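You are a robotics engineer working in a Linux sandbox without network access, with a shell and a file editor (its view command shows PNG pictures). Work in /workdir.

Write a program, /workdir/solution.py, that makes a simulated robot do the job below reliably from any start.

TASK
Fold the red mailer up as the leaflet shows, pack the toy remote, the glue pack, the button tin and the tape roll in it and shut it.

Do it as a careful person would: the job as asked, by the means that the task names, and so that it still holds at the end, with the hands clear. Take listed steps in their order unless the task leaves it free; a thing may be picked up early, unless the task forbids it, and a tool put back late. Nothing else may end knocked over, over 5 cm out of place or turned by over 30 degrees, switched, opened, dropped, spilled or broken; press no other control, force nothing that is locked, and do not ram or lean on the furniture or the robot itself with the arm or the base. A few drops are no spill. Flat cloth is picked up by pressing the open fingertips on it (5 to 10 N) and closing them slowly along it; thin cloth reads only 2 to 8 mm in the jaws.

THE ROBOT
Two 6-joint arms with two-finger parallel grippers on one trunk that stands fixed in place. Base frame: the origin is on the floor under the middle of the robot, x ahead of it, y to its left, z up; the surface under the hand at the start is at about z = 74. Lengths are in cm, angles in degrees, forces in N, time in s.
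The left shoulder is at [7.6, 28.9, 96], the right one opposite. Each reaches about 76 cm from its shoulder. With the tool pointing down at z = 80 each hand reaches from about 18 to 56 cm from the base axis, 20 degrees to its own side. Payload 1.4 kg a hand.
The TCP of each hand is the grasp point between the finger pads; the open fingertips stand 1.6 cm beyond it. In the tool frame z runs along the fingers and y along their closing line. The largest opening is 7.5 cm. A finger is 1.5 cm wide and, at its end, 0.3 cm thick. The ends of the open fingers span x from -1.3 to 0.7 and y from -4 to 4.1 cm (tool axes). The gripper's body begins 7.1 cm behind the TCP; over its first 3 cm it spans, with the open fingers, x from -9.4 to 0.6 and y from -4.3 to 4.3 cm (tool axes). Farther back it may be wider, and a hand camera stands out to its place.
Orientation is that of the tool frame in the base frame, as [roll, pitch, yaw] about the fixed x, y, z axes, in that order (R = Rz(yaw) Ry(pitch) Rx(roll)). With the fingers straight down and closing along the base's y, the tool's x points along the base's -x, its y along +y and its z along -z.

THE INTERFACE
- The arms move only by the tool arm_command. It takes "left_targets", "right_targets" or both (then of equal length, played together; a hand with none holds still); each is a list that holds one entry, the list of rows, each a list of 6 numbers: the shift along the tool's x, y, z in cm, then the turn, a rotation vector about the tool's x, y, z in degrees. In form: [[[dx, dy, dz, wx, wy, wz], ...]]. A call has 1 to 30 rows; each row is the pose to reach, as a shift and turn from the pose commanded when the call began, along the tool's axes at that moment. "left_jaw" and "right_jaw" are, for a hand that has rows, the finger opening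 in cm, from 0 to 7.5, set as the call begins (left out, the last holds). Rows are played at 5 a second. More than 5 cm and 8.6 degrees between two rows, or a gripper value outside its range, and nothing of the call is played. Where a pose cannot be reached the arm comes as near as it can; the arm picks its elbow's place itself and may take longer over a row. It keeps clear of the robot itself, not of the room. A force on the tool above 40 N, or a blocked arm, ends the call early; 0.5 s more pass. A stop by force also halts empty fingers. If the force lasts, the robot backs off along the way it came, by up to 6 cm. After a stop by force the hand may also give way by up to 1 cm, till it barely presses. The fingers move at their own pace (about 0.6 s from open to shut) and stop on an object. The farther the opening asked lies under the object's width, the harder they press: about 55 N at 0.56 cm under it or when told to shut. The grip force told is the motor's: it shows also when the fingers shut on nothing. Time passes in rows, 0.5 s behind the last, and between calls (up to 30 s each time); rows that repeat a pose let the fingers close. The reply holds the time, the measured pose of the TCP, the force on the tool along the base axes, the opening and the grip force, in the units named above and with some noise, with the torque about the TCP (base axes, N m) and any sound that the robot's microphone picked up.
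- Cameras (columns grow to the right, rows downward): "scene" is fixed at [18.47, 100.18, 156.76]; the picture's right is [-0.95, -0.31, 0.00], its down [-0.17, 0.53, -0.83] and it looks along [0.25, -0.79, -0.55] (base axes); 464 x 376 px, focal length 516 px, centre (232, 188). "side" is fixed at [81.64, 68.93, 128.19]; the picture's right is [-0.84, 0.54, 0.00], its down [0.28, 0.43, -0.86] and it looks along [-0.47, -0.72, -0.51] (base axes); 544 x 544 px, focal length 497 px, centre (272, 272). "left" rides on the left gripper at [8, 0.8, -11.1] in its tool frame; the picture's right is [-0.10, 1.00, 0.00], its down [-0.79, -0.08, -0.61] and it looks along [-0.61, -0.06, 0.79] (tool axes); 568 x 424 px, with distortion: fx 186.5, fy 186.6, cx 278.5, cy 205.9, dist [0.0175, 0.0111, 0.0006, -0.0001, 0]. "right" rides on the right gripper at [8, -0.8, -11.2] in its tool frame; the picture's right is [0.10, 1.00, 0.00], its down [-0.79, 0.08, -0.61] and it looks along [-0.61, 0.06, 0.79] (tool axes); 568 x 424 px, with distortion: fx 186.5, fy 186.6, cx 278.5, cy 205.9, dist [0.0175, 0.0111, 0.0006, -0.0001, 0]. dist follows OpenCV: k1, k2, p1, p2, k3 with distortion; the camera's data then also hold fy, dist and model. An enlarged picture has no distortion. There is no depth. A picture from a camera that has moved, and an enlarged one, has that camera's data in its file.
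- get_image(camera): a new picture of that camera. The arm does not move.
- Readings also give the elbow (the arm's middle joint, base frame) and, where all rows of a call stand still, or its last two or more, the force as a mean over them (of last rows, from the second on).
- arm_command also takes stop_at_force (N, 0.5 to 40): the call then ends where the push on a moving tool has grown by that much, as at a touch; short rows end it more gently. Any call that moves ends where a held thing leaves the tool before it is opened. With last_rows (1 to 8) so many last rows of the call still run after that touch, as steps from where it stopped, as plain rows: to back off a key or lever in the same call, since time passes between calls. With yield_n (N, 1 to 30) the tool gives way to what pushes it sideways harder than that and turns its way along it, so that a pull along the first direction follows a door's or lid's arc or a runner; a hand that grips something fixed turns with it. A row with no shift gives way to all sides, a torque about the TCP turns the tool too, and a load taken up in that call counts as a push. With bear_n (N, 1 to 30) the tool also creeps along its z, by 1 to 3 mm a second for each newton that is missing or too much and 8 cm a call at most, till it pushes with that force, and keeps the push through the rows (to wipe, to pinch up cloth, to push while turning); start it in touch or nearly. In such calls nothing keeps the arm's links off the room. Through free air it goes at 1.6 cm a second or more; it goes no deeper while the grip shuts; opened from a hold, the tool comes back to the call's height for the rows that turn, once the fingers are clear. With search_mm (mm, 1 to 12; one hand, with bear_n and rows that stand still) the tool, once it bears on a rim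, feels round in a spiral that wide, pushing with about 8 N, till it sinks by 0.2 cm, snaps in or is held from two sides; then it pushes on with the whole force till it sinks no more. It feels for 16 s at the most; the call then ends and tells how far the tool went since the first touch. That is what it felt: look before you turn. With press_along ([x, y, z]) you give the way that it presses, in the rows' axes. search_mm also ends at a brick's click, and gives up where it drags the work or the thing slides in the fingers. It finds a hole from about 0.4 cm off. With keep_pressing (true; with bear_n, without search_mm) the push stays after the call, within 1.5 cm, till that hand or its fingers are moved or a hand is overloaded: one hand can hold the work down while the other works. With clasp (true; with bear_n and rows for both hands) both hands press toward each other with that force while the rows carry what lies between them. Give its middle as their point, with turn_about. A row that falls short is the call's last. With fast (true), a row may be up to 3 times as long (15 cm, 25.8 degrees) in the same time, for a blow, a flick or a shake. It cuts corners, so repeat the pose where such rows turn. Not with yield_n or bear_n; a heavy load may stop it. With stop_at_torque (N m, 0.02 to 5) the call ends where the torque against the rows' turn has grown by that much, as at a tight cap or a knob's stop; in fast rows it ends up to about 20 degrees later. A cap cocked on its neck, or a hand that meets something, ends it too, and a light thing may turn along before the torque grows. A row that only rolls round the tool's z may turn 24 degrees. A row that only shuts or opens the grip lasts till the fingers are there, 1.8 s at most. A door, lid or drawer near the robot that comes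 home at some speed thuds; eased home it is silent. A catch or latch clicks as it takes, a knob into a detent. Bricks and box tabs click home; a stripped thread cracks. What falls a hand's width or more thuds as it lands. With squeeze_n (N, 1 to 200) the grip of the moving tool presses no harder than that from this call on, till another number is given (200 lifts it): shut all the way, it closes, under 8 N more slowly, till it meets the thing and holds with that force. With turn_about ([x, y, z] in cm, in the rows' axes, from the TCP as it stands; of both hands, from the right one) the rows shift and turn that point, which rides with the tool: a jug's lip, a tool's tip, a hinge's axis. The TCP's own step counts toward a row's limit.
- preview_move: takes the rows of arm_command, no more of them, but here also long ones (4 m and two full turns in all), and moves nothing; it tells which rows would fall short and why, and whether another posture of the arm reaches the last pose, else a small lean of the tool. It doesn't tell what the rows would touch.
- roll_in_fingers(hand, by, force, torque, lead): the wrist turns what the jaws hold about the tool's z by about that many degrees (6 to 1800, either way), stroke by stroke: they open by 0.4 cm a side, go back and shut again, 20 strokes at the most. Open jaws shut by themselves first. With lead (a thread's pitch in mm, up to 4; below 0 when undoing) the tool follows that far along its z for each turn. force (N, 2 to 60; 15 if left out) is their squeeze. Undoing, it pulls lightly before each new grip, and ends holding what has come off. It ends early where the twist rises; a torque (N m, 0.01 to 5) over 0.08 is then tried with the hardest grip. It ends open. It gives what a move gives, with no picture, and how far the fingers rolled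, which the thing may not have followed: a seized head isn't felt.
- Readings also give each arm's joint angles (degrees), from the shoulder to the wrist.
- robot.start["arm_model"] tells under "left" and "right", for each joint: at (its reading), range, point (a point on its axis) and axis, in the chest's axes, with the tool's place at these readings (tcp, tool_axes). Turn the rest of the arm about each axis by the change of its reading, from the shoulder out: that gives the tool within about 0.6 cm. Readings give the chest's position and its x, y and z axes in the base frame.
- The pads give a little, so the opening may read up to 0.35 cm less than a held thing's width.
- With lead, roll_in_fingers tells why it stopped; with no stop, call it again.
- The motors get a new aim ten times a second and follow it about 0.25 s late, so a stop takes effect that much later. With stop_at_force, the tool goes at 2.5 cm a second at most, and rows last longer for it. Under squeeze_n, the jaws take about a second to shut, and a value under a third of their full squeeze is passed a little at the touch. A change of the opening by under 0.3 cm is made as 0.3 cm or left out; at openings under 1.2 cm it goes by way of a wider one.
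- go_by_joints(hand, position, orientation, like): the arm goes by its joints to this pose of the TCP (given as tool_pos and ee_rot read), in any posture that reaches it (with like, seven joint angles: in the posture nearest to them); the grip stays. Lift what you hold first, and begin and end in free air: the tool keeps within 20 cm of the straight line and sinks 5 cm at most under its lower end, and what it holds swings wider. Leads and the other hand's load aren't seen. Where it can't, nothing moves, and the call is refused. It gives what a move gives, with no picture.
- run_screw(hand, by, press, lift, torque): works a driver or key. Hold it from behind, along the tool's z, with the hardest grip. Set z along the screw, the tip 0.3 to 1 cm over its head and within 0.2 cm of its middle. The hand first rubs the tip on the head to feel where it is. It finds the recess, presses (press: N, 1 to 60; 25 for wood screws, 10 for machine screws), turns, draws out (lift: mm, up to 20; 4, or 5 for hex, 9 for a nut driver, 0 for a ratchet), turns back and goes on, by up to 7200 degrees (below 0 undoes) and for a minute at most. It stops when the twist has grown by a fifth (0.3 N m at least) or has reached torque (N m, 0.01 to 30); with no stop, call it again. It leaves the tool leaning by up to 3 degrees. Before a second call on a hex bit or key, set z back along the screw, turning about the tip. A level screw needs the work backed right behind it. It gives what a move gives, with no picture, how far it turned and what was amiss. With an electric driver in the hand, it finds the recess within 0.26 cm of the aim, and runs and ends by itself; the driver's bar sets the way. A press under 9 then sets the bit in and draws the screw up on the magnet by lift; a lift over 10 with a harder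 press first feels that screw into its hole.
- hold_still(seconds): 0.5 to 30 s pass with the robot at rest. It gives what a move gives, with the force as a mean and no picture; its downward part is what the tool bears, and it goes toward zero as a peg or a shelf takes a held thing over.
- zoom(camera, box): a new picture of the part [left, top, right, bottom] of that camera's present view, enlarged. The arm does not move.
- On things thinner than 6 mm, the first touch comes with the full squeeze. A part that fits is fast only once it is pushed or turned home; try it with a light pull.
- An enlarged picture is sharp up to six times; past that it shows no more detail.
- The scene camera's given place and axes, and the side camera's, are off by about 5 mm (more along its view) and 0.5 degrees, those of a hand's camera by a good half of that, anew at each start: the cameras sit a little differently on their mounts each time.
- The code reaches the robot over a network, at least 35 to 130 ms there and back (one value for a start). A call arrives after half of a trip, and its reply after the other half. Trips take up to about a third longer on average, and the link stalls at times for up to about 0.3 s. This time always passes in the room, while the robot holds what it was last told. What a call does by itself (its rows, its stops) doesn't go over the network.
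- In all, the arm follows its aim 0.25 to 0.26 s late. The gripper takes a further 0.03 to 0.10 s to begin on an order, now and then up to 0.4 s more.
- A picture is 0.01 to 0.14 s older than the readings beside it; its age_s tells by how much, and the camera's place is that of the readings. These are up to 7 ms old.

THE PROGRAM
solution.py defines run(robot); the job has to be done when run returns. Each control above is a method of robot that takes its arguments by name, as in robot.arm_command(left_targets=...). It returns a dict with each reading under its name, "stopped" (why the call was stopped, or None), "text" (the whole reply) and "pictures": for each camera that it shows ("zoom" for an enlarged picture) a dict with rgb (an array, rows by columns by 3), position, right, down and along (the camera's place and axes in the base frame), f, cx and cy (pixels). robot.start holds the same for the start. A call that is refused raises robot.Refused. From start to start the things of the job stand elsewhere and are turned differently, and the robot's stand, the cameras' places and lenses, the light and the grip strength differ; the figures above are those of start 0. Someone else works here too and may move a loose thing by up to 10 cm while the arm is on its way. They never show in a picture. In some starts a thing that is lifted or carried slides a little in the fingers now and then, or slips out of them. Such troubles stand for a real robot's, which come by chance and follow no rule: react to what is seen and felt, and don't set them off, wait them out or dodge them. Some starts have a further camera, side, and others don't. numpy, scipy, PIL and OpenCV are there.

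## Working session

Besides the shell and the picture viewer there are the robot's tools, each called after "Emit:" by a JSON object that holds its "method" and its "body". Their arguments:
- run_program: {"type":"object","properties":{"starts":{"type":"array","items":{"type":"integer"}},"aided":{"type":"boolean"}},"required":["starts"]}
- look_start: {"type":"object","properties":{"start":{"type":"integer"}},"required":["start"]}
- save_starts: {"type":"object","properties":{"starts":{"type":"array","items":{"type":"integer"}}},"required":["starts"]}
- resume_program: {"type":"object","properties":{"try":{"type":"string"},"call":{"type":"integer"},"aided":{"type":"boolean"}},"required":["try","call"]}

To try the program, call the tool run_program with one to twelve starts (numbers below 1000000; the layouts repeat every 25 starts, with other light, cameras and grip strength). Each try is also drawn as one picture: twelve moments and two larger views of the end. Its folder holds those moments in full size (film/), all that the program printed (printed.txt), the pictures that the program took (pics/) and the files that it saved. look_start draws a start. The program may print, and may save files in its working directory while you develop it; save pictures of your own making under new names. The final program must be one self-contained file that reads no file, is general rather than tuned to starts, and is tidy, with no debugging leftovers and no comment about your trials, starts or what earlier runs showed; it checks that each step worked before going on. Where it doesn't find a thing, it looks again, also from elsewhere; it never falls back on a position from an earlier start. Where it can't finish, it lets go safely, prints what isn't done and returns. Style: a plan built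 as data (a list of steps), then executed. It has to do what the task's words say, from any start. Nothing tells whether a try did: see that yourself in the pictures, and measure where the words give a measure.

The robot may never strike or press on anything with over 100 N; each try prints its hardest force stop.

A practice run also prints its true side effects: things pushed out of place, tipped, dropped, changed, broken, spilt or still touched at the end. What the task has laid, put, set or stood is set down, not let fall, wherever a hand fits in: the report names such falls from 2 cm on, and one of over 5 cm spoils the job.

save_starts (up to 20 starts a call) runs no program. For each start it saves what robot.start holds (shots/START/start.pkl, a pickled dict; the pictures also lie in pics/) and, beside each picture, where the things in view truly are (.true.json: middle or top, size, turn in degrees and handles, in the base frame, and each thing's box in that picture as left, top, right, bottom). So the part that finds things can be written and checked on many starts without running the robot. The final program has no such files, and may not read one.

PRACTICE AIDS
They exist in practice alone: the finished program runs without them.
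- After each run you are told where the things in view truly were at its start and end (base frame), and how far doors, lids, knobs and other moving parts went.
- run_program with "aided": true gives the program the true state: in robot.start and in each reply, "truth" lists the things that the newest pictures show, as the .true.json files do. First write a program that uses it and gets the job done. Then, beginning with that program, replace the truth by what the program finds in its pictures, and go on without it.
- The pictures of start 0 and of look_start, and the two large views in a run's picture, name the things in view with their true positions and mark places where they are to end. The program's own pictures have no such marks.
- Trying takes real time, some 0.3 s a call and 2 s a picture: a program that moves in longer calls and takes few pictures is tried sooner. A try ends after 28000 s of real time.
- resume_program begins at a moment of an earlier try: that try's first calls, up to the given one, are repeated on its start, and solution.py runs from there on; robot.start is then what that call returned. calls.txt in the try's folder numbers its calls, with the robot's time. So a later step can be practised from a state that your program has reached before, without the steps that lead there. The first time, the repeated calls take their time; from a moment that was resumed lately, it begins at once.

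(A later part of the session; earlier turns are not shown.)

View /tmp/a.png

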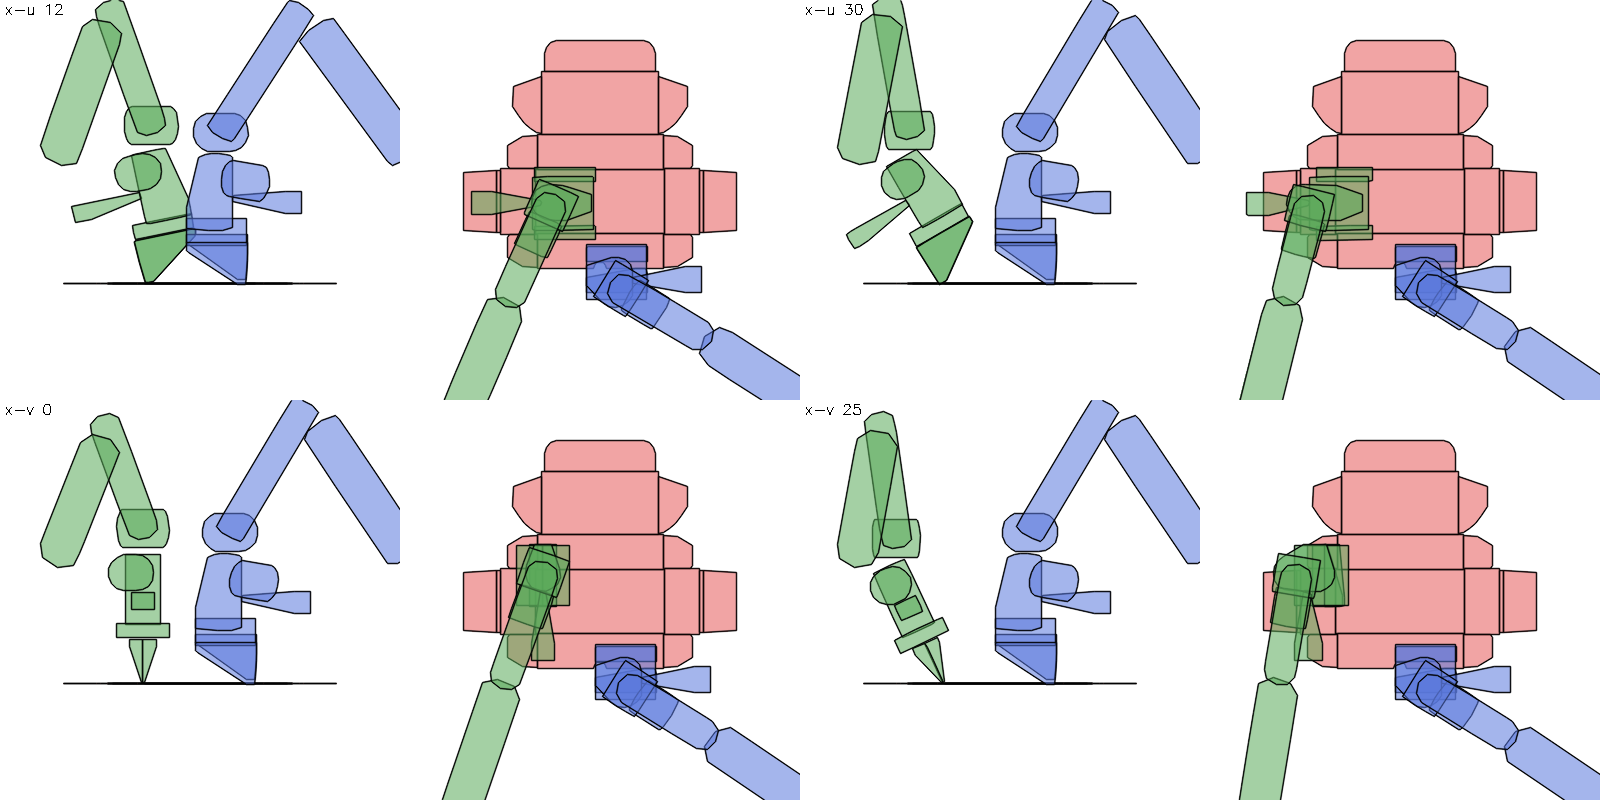

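```bash
cd /workdir; ls; ls dev src runs; wc -l src/*.py dev/*.py; cat src/a_geo.py src/b_box.py
```

```text
dev
pics
runs
shots
solution.py
src
start0
tools
dev:
base.py
calfit.py
calmodel.py
dbg.py
dry.py
exp.py
lib0.py
mk.sh
model.py
old
plan.py
rect.py
top.py

runs:
003_start1
004_start1
005_start1
006_start9
007_start9
008_start9
009_start9
010_start9
011_start9
012_start9
013_start9
014_start9
015_start9
016_start9
017_start9
018_start9

src:
a_geo.py
b_box.py
c_arm.py
   99 src/a_geo.py
   48 src/b_box.py
  197 src/c_arm.py
    8 dev/base.py
   69 dev/calfit.py
   24 dev/calmodel.py
   58 dev/dbg.py
   34 dev/dry.py
   41 dev/exp.py
   54 dev/lib0.py
   62 dev/model.py
    5 dev/plan.py
   30 dev/rect.py
   11 dev/top.py
  740 total
import cmath
import math

import cv2
import numpy as np
from scipy.optimize import least_squares
from scipy.spatial.transform import Rotation

TABLE = 74.0
SIDES = ('left', 'right')
X, Y, Z = np.eye(3)


# ---------------------------------------------------------------- geometry

def unit(v):
    v = np.asarray(v, float)
    return v / math.sqrt(v @ v)


def sin(degrees):
    return math.sin(math.radians(degrees))


def cos(degrees):
    return math.cos(math.radians(degrees))


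def wrap(degrees, period=360):
    return (degrees + period / 2) % period - period / 2


def rot(axis, degrees):
    return cv2.Rodrigues(unit(axis) * math.radians(degrees))[0]


def rotvec(R):
    return np.degrees(Rotation.from_matrix(R).as_rotvec())


def pose(p, R=None):
    T = np.eye(4)
    T[:3, 3] = p
    if R is not None:
        T[:3, :3] = R
    return T


def about(point, axis, degrees):
    """The turn about a line."""
    R = rot(axis, degrees)
    return pose(point - R @ point, R)


def nudge(x):
    """The pose of a shift and a rotation vector in degrees."""
    return pose(x[:3], cv2.Rodrigues(np.radians(np.asarray(x[3:6], float)))[0])


def inv(T):
    return pose(-T[:3, :3].T @ T[:3, 3], T[:3, :3].T)


def at(T, p):
    return np.asarray(p, float) @ T[:3, :3].T + T[:3, 3]


def aim(z, x):
    """The orientation with this z axis and its x axis nearest to x."""
    z = unit(z)
    x = unit(np.asarray(x, float) - z * np.dot(z, x))
    return np.column_stack([x, np.cross(z, x), z])


def blend(A, B, s):
    turn = np.radians(rotvec(A[:3, :3].T @ B[:3, :3]))
    return pose(A[:3, 3] + s * (B[:3, 3] - A[:3, 3]), A[:3, :3] @ cv2.Rodrigues(s * turn)[0])


def gap(A, B):
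    """Distance and angle between two poses."""
    cosine = (np.trace(A[:3, :3].T @ B[:3, :3]) - 1) / 2
    return np.linalg.norm(A[:3, 3] - B[:3, 3]), math.degrees(math.acos(min(1, max(-1, cosine))))


def squared(columns):
    """The rotation matrix nearest to three rounded axes."""
    u, _, v = np.linalg.svd(np.column_stack(columns))
    return u @ v


def on_table(x, y, yaw):
    return pose([x, y, TABLE], rot(Z, yaw))


def heading(T):
    return math.degrees(math.atan2(T[1, 0], T[0, 0]))


# ---------------------------------------------------------------- the mailer
# Mailer frame: the origin lies under the middle of the floor, x points to the right side wall, y to the lid.

CARD = 0.3
# name: (parent, a point of the crease, the crease's axis, outline of the right half or of the right-hand flap)
MIDDLE_PANELS = {
    'floor': (None, None, None, [(10.8, -5.4), (10.8, 5.4)]),
    'front': ('floor', (0, -5.4), -X, [(0, -10.1), (0.55, -10.25), (0.92, -10.6), (1.06, -11.15), (10.5, -11.15), (10.5, -5.4)]),
    'back': ('floor', (0, 5.4), X, [(10.5, 5.4), (10.5, 11.2)]),
    'lid': ('back', (0, 11.2), X, [(9.68, 11.2), (9.68, 21.67)]),
    'tuck': ('lid', (0, 21.67), X, [(9.2, 21.67), (9.2, 24.7), (8.95, 25.7), (8.2, 26.48), (7.2, 26.75)]),
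}
FLAPS = {
    'front ear': ('front', (10.5, 0), -Y, [(10.5, -5.55), (10.5, -11), (12.9, -10.8), (15.35, -9.4), (15.35, -5.95), (15.05, -5.55)]),
    'back ear': ('back', (10.5, 0), -Y, [(10.5, 11), (10.5, 5.55), (15.05, 5.55), (15.35, 5.95), (15.35, 9.4), (12.9, 10.8)]),
    'outer': ('floor', (10.8, 0), -Y, [(10.8, 5.5), (10.8, -5.5), (16.63, -5.5), (16.63, 5.5)]),
    'top': ('outer', (16.63, 0), -Y, [(16.63, 5.13), (16.63, -5.13), (17.3, -5.1), (17.3, 5.1)]),
    'inner': ('top', (17.3, 0), -Y, [(17.3, 5.1), (17.3, -5.1), (22.7, -4.8), (22.7, 4.8)]),
    'wing': ('lid', (9.65, 0), -Y, [(9.68, 20.85), (9.68, 11.35), (10.6, 11.5), (11.6, 12.1), (12.6, 13.05), (13.6, 14.35),
                                   (14.5, 15.8), (14.5, 19.2)]),
}


def build_panels():
    """All panels as name: (parent, crease point, crease axis, anticlockwise outline), parents first."""
    panels = {}
    for name, (parent, point, axis, half) in MIDDLE_PANELS.items():
        outline = half + [(-u, v) for u, v in half[::-1] if u]
        panels[name] = (parent, point and np.array([*point, CARD / 2]), axis, np.array(outline, float))
    for side, s in (('left', -1), ('right', 1)):
        for name, (parent, point, axis, outline) in FLAPS.items():
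            parent = parent if parent in MIDDLE_PANELS else f'{side} {parent}'
            panels[f'{side} {name}'] = (parent, np.array([s * point[0], 0, CARD / 2]), s * axis, np.array(outline)[::s] * (s, 1))
    return panels


PANELS = build_panels()


def panel_poses(place, angles):
    """For each panel the pose that carries it from the flat blank to where it is folded to."""
    poses = {}
    for name, (parent, point, axis, _) in PANELS.items():
        angle = angles.get(name, 0)
        poses[name] = place if parent is None else poses[parent] @ about(point, axis, angle) if angle else poses[parent]
    return poses
```

```bash
cd /workdir; cat src/c_arm.py; cat dev/dbg.py; cat dev/exp.py; cat dev/mk.sh
```

```text
# ---------------------------------------------------------------- the arms

JOINTS = [0, 1, 3, 4, 5, 6]
PLAY = np.array([0.35, 1.25, 0.8, 0.55, 0.7, 0.7])            # degrees that friction holds a joint back by
GIVE = np.degrees(1 / np.array([80, 80, 80, 10, 10, 10.]))     # degrees a joint gives for each N m
FLEX = 0.1 * GIVE                                             # the give that the readings do not show
TIP = np.array([0, 0, 1.6])                                   # between the fingertips, tool frame


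def read_pose(reply, side):
    return pose(reply[side + '_tool_pos'], Rotation.from_euler('xyz', reply[side + '_ee_rot'], degrees=True).as_matrix())


class Linkage:
    """Forward and inverse kinematics of one arm, from the model that the robot gives."""

    def __init__(self, start, side):
        model, chest = start['arm_model'][side], np.array(start['chest position'])
        self.q0 = np.array(model['at'])[JOINTS]
        self.range = np.array(model['range'])[JOINTS]
        self.point = np.array(model['point'])[JOINTS] + chest
        self.axis = np.array([unit(model['axis'][i]) for i in JOINTS])
        self.tool = pose(np.array(model['tcp']) + chest, squared(model['tool_axes']))
        wrist = self.point[5] + self.axis[5] * (self.axis[5] @ (self.point[4] - self.point[5]))
        self.wrist = at(inv(self.tool), wrist)
        self.roll = self.tool[:3, :3].T @ self.axis[5]
        self.normal = self.axis[1] * np.sign(self.axis[1] @ np.cross(Z, self.point[1] - self.point[0]))
        out = np.cross(self.normal, Z)
        self.azimuth = math.atan2(out[1], out[0])
        plane = [complex((p - self.point[0]) @ out, p[2]) for p in (*self.point[1:4], wrist)]
        self.shoulder, self.links = plane[0], np.diff(plane)
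        self.hand = cmath.phase(complex(self.axis[5] @ out, self.axis[5][2]))
        self.swing = math.acos(self.axis[5] @ self.normal)
        self.signs = np.sign([self.axis[0][2], *(self.axis[1:4] @ self.normal), -np.cross(self.axis[4], self.axis[5]) @ self.normal])

    def forward(self, q):
        """The tool's pose, and a point and the direction of each joint's axis."""
        R, shift, points, axes = np.eye(3), np.zeros(3), [], []
        for axis, point, angle in zip(self.axis, self.point, np.radians(q - self.q0)):
            points.append(R @ point + shift)
            axes.append(R @ axis)
            R = R @ cv2.Rodrigues(axis * angle)[0]
            shift = points[-1] - R @ point
        return pose(shift, R) @ self.tool, np.array(points), np.array(axes)

    def inverse(self, T):
        """Joint angles for a pose, and the margin (degrees) to the nearest limit, below zero if out of reach."""
        wrist, roll = at(T, self.wrist) - self.point[0] * (1, 1, 0), T[:3, :3] @ self.roll
        azimuth = math.atan2(wrist[1], wrist[0])
        c, s = math.cos(azimuth), math.sin(azimuth)
        pitch = self.hand - cmath.phase(complex(roll[0] * c + roll[1] * s, roll[2]))
        upper, fore, last = self.links
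        span = complex(wrist[0] * c + wrist[1] * s, wrist[2]) - last * cmath.exp(-1j * pitch) - self.shoulder
        cosine = (abs(span) ** 2 - abs(upper) ** 2 - abs(fore) ** 2) / (2 * abs(upper) * abs(fore))
        elbow = cmath.phase(fore / upper) + math.acos(min(0.985, max(-1, cosine)))
        lift = cmath.phase((upper + fore * cmath.exp(-1j * elbow)) / span)
        swing = math.acos(min(1, max(-1, roll[1] * c - roll[0] * s))) - self.swing
        turns = np.array([azimuth - self.azimuth, lift, elbow, pitch - lift - elbow, swing])
        R = cv2.Rodrigues(Z * turns[0])[0] @ cv2.Rodrigues(self.normal * pitch)[0]
        R = R @ cv2.Rodrigues(self.axis[4] * self.signs[4] * swing)[0]
        rest = R.T @ T[:3, :3] @ self.tool[:3, :3].T
        spin = math.atan2(np.array([rest[2, 1] - rest[1, 2], rest[0, 2] - rest[2, 0], rest[1, 0] - rest[0, 1]]) @ self.axis[5],
                          np.trace(rest) - 1)
        q = wrap(self.q0 + np.degrees(np.append(turns * self.signs, spin)))
        return q, min(np.min(q - self.range[:, 0]), np.min(self.range[:, 1] - q), 100 * (0.985 - cosine))


def joint_torques(points, axes, where, force):
    """Torque (N m) on each joint from a force at a place."""
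    arm = where - points
    return (axes[:, 0] * (arm[:, 1] * force[2] - arm[:, 2] * force[1]) + axes[:, 1] * (arm[:, 2] * force[0] - arm[:, 0] * force[2])
            + axes[:, 2] * (arm[:, 0] * force[1] - arm[:, 1] * force[0])) / 100


def weight_torques(T, points, axes):
    """Torque on each joint from the arm's own weight."""
    masses = (((points[1] + points[2]) / 2, 1.2, 1), ((points[2] + points[3]) / 2, 0.9, 2), (points[4], 0.8, 3),
              (at(T, [-4.4, 0, -9]), 0.7, 5))
    return sum(joint_torques(points, axes, centre, -9.8 * mass * Z) * (np.arange(6) <= last) for centre, mass, last in masses)


class Arm(Linkage):
    """One arm: its readings, what it was last told, and how its true pose departs from the readings."""

    def __init__(self, start, side):
        super().__init__(start, side)
        self.side, self.sign = side, 1 if side == 'right' else -1
        self.errors = np.zeros(24)                            # joint offsets, joint flex, camera mount, arm mount
        self.read_in(start)
        self.told, self.goal, self.planned = self.read.copy(), self.read.copy(), self.q.copy()
        self.heading, self.push, self.jaw = np.zeros(6), np.zeros(3), self.width

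    def read_in(self, reply):
        self.q = np.array(reply[self.side + '_joint angles'])[JOINTS]
        self.read = read_pose(reply, self.side)
        self.force, self.moment = np.array(reply[self.side + '_force']), np.array(reply[self.side + '_moment'])
        self.width = reply[self.side + '_gripper_width']

    def true_pose(self, q, errors, load=0):
        """Where the tool is at these joint readings, under a load given as joint torques."""
        bent = q + errors[:6] + errors[6:12] * weight_torques(*self.forward(q)) + FLEX * load
        middle = pose([42, 0, TABLE])
        return middle @ nudge(errors[18:]) @ inv(middle) @ self.forward(bent)[0]

    def load(self):
        """Torque on each joint from what the tool touches, as far as it exceeds the joint's friction."""
        lag = self.inverse(self.read)[0] - self.inverse(self.told)[0]
        return (lag - np.clip(lag, -PLAY, PLAY)) / GIVE

    def pressing(self):
        """The force with which the fingertips push, reckoned from how far the joints lag."""
        T, points, axes = self.forward(self.q)
        lag = self.inverse(self.told)[0] - self.inverse(self.read)[0] - PLAY * self.heading
        lever = np.cross(axes, at(T, TIP) - points) / 100 * (GIVE / PLAY)[:, None]
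        return np.linalg.lstsq(lever, lag / PLAY, rcond=None)[0]

    def now(self):
        return self.true_pose(self.q, self.errors, self.load()) @ inv(self.forward(self.q)[0]) @ self.read

    def solve(self, goal, push=np.zeros(3)):
        """Joint readings at which the tool is truly at goal while it pushes, the torques of that push, and the margin."""
        q, margin = self.inverse(goal)
        for _ in range(2):
            T, points, axes = self.forward(q)
            torques = joint_torques(points, axes, at(T, TIP), push)
            q, margin = self.inverse(T @ inv(self.true_pose(q, self.errors, -torques)) @ goal)
        return q, torques, margin


class Rig:
    """Moves the arms to true poses, making up for friction, sag and the give of the joints."""

    def __init__(self, robot):
        self.robot = robot
        self.arms = {side: Arm(robot.start, side) for side in SIDES}

    def call(self, name, **arguments):
        reply = getattr(self.robot, name)(**arguments)
        if 'left_tool_pos' in reply:
            for arm in self.arms.values():
                arm.read_in(reply)
        return reply

    def wait(self, seconds):
        self.call('hold_still', seconds=seconds)

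    def move(self, paths, jaws=None, step=3.0, turn=7.0, hold=1, **options):
        """Plays paths {side: [pose or (pose, push)]} together; tells whether all rows were played."""
        legs = {}
        for side, path in paths.items():
            arm, path = self.arms[side], path if isinstance(path, list) else [path]
            legs[side] = [(arm.goal, arm.push)] + [p if isinstance(p, tuple) else (p, np.zeros(3)) for p in path]
        count = max(map(len, legs.values()))
        legs = {side: path + path[-1:] * (count - len(path)) for side, path in legs.items()}
        rows = {side: [] for side in paths}
        for i in range(count - 1):
            sizes = [(*gap(path[i][0], path[i + 1][0]), np.linalg.norm(path[i][1] - path[i + 1][1])) for path in legs.values()]
            parts = max(1, math.ceil((np.array(sizes) / (step, turn, 5)).max() - 1e-6))
            for side, path in legs.items():
                (A, a), (B, b) = path[i:i + 2]
                rows[side] += [self.row(self.arms[side], blend(A, B, s), a + s * (b - a)) for s in np.arange(1, parts + 1) / parts]
        for side, width in (jaws or {}).items():
            self.arms[side].jaw = options[side + '_jaw'] = float(width)
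        return self.play({side: poses + poses[-1:] * hold for side, poses in rows.items()}, options)

    def row(self, arm, goal, push):
        """The pose to tell the arm so that it comes to goal and pushes there."""
        q, torques, arm.margin = arm.solve(goal, push)
        arm.heading = np.clip(arm.heading + (q - arm.planned) / 0.15, -1, 1)
        arm.goal, arm.push, arm.planned = goal, push, q
        aimed = q + GIVE * torques + PLAY * arm.heading
        return arm.forward(np.clip(aimed, arm.range[:, 0] + 2.5, arm.range[:, 1] - 2.5))[0]

    def play(self, poses, options):
        rows = {side: [self.arms[side].told] for side in poses}
        for targets in zip(*poses.values()):
            sizes = [gap(done[-1], target) for done, target in zip(rows.values(), targets)]
            parts = max(1, math.ceil((np.array(sizes) / (4.8, 8.4)).max()))
            for done, target in zip(rows.values(), targets):
                done += [blend(done[-1], target, s) for s in np.arange(1, parts + 1) / parts]
        for first in range(1, len(next(iter(rows.values()))), 30):
            arguments = dict(options)
            for side, path in rows.items():
                arm = self.arms[side]
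                shifts = [inv(arm.told) @ T for T in path[first:first + 30]]
                arguments[side + '_targets'] = [[[*D[:3, 3].tolist(), *rotvec(D[:3, :3]).tolist()] for D in shifts]]
                arm.told = path[first:first + 30][-1]
            reply = self.call('arm_command', **arguments)
            short = any('out of reach' in key for key in reply)
            if reply['stopped'] or short:
                for side in rows:
                    arm = self.arms[side]
                    arm.told, arm.goal, arm.planned, arm.push = arm.read.copy(), arm.now(), arm.q.copy(), np.zeros(3)
                return False
        return True


import pickle, os
from PIL import Image
np.set_printoptions(precision=2, suppress=True, linewidth=200)
def campose(c): return pose(c['position'], squared([c['right'], c['down'], c['along']]))
def proj(c, T, P):
    q = at(inv(T), P); return np.stack([c['cx'] + c['f'] * q[..., 0] / q[..., 2], c['cy'] + c['f'] * q[..., 1] / q[..., 2]], -1)
TNAME = {'front wall': 'front', 'back wall': 'back', 'lid': 'lid', 'tuck flap': 'tuck'}
for _s in SIDES:
    for _a, _b in (('front ear', 'front ear'), ('back ear', 'back ear'), ('outer wall', 'outer'), ('wall top', 'top'), ('inner wall', 'inner'), ('lid wing', 'wing')): TNAME[_s + ' ' + _a] = _s + ' ' + _b
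SHORT = lambda n: ''.join(w[0] for w in n.split()).upper() if ' ' in n else n
class Dev(Rig):
    def __init__(s, robot, start=None):
        s.robot = robot; st = start or robot.start
        s.arms = {side: Arm(st, side) for side in SIDES}; s.calls = 0; s.log = []; s.ang = {}; s.states = {}
        s.fixed = {k: {a: b for a, b in c.items() if a != 'rgb'} for k, c in st['pictures'].items() if k in ('scene', 'side')}
    def call(s, name, **kw):
        r = Rig.call(s, name, **kw); s.calls += 1
        if 'left_tool_pos' in r:
            for line in r['text'].split('\n'):
                key = line.split(':')[0]
                if not (key.startswith(('left_', 'right_', 'chest')) or key == 't' or 'joints allow' in key or not key): print('  !! call', s.calls, line[:170])
            s.log.append({k: dict(told=a.told.copy(), q=a.q, F=a.force, m=a.moment, head=a.heading.copy()) for k, a in s.arms.items()})
        return r
    def row(s, arm, goal, push):
        T = Rig.row(s, arm, goal, push)
        if arm.margin < 0: print('  IK', arm.side, 'margin %.0f' % arm.margin, arm.planned.round(0))
        return T
    def go(s, left=None, right=None, left_jaw=None, right_jaw=None, **kw):
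        return s.move({k: v for k, v in (('left', left), ('right', right)) if v is not None}, {k: v for k, v in (('left', left_jaw), ('right', right_jaw)) if v is not None}, **kw)
    def snap(s, name, p=(0, 0, 4), size=50, cam='side', M=None):
        p = at(s.M, p); c = s.fixed[cam]; T = campose(c); u, v = proj(c, T, p); h = size * c['f'] / at(inv(T), p)[2] / 2
        W, H = 2 * c['cx'], 2 * c['cy']
        r = s.call('zoom', camera=cam, box=[int(max(0, u - h)), int(max(0, v - h * H / W)), int(min(W, u + h)), int(min(H, v + h * H / W))])
        Image.fromarray(r['pictures']['zoom']['rgb']).save('s%03d_%s.png' % (s.calls, name)); s.tell(r, name); return r
    def tell(s, r, name=''):
        t = r.get('truth') or []; m = [x for x in t if x['name'] == 'red mailer']; s.things = {x['name']: x for x in t}
        seen = {TNAME[x['name'][11:]]: x['now'] for x in t if 'now' in x}; s.ang.update(seen)
        if m: s.seenM = on_table(*m[0]['centre'][:2], m[0]['yaw'])
        print('  [%d %s]' % (s.calls, name), ' '.join('%s=%.0f' % (SHORT(k), seen[k]) for k in PANELS if abs(seen.get(k, 0)) >= 0.5), *[(*x['centre'], x['yaw'], x['tilt']) for x in m])
    def sync(s): s.M = s.seenM
    def where(s, *sides, tip=TIP):
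        for k in sides:
            a = s.arms[k]; M = s.M
            print('   %s tip' % k[0], at(inv(M) @ a.now(), tip), 'goal', at(inv(M) @ a.goal, tip), 'P', (M[:3, :3].T @ a.pressing()).round(1), 'w', a.width, 'q', a.q.round(0))
    def T(s, p, z, x, tip=TIP, push=None):
        R = aim(z, x); T = s.M @ pose(np.array(p, float) - R @ np.array(tip), R)
        return T if push is None else (T, s.M[:3, :3] @ np.array(push, float))
    def mark(s, name):
        s.wait(0.5); robot = s.robot; s.robot = None; pickle.dump({**s.__dict__, "arms": {k: a.__dict__ for k, a in s.arms.items()}}, open("state_%s.pkl" % name, "wb")); s.robot = robot; print('== mark', name, 'call', s.calls)
def begin(robot):
    G = Dev(robot); G.tell(robot.start); G.sync()
    for k, a in G.arms.items():
        a.errors = pickle.load(open('/workdir/runs/006_start9/x_%s.pkl' % k, 'rb')); a.goal = a.now()
    return G
def resume(robot, path):
    G = Dev.__new__(Dev); G.__dict__.update(pickle.load(open(path, 'rb'))); G.robot = robot
    for k, d in list(G.arms.items()): G.arms[k] = Arm.__new__(Arm); G.arms[k].__dict__.update(d)
    return G
def nip(G, side, T0, tip, n, N, path, see, rise=Z):
    """T0: pose at the edge; n: push direction (world); path(s) -> displacement pose"""
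    a = G.arms[side]; sh = lambda T, d: pose(d) @ T
    G.move({side: [sh(T0, -1.3 * n + 1.5 * Z)]}); G.move({side: [sh(T0, -1.3 * n), (sh(T0, -1.3 * n), -2 * Z)]}, step=0.5); G.where(side, tip=tip)
    G.move({side: [(T0, -2 * Z), (T0, N * n / 2 - 2 * Z), (T0, N * n - 2 * Z)]}, step=0.5); G.where(side, tip=tip)
    for k in range(2):
        T = a.now(); T1 = pose(at(T, tip) - T0[:3, :3] @ tip, T0[:3, :3])
        q0 = a.solve(T1, N * n)[0]; q1 = a.solve(sh(T1, 0.5 * Z), N * n)[0]
        a.goal, a.planned, a.push = T1, q0, N * n; a.heading = 0.6 * np.clip((q1 - q0) / 0.15, -1, 1)
        G.move({side: [(T1, N * n)]}); G.where(side, tip=tip)
    return pose(T1[:3, 3] - T0[:3, 3])
def run(robot):
    G = begin(robot); T = G.T
    L = lambda z, f=0: T([-8.5, -0.5, z], [sin(10), 0, -1], [0, -1, 0], (0, -3.75, 1.6), push=[0, 0, -f]) if 0 else T([-8.5, -0.5, z], [sin(12), 0, -1], [-1, 0, 0], push=[0, 0, -f])
    G.go(left=L(8), left_jaw=7.5); G.go(left=[L(1), L(0.3), L(0.3, 25)], step=1); G.where('left')
    U, V = G.M[:3, 0], G.M[:3, 1]
    # lid
    jaw = 4; tip = np.array((0.6, -jaw / 2, 1.6))
    def R(u, v, z, p=42, t=15):
        Q = rot(X, p) @ rot(Y, t); return T([u, v, z], Q @ [0, 0, -1], Q @ [0, -1, 0], tip)
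    def chain(a):
        an = np.radians(np.cumsum([a, 0.72 * a, 0.08 * a])); l = np.array([5.8, 10.47, 1.6])
        return 5.4 + l @ np.cos(an), l @ np.sin(an), np.degrees(an[-1])
    see = lambda n: G.snap(n, (0, 8, 8), size=60)
    G.go(right=R(11, 23, 9), right_jaw=jaw)
    D = nip(G, 'right', R(9.2, 23.27, 0), tip, -U, 5, None, see); see('push')
    C = lambda a, u=9.2, f=5: (D @ R(u, *chain(a)[:2], 42 + 0.35 * chain(a)[2]), -f * U)
    for aa in ((1, 2, 4), (7, 10, 15), (20, 25), (30, 35)):
        G.go(right=[C(a) for a in aa], step=1); G.where('right', tip=tip); see('a%d' % aa[-1])
    G.go(right=[C(a) for a in (30, 25, 20, 15)], step=1.5)
    G.go(right=[C(15, f=0), C(15, 19, 0)], step=1.5); see('free'); G.sync()
    # front
    jaw = 3; tip = np.array((0, jaw / 2, 1.6))
    F = lambda v, z, t=15: T([7, v, z], [0, sin(t), -cos(t)], [1, 0, 0], tip)
    A = lambda a: F(-5.4 - 5.75 * cos(a), 5.75 * sin(a))
    see = lambda n: G.snap(n, (3, -9, 2), size=20)
    G.go(right=[T([16, 5, 14], [0, 0.3, -1], [0, -1, 0]), F(-12, 9)], right_jaw=jaw)
    D = nip(G, 'right', A(0), tip, V, 5, None, see); see('push')
    for aa in ((3, 6, 10), (15, 20), (25, 30), (35, 40, 45)):
        G.go(right=[(D @ A(a), 5 * (V * cos(a) - Z * sin(a))) for a in aa], step=0.5); G.where('right', tip=tip); see('f%d' % aa[-1])
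    G.go(right=[D @ A(35), F(-15.5, 4)], step=1); see('free'); G.mark('a')
#!/bin/bash
cd /workdir; cat src/[a-x]_*.py dev/dbg.py dev/${1:-exp.py} > solution.py; python3 -c "import ast;ast.parse(open('/workdir/solution.py').read())"
```

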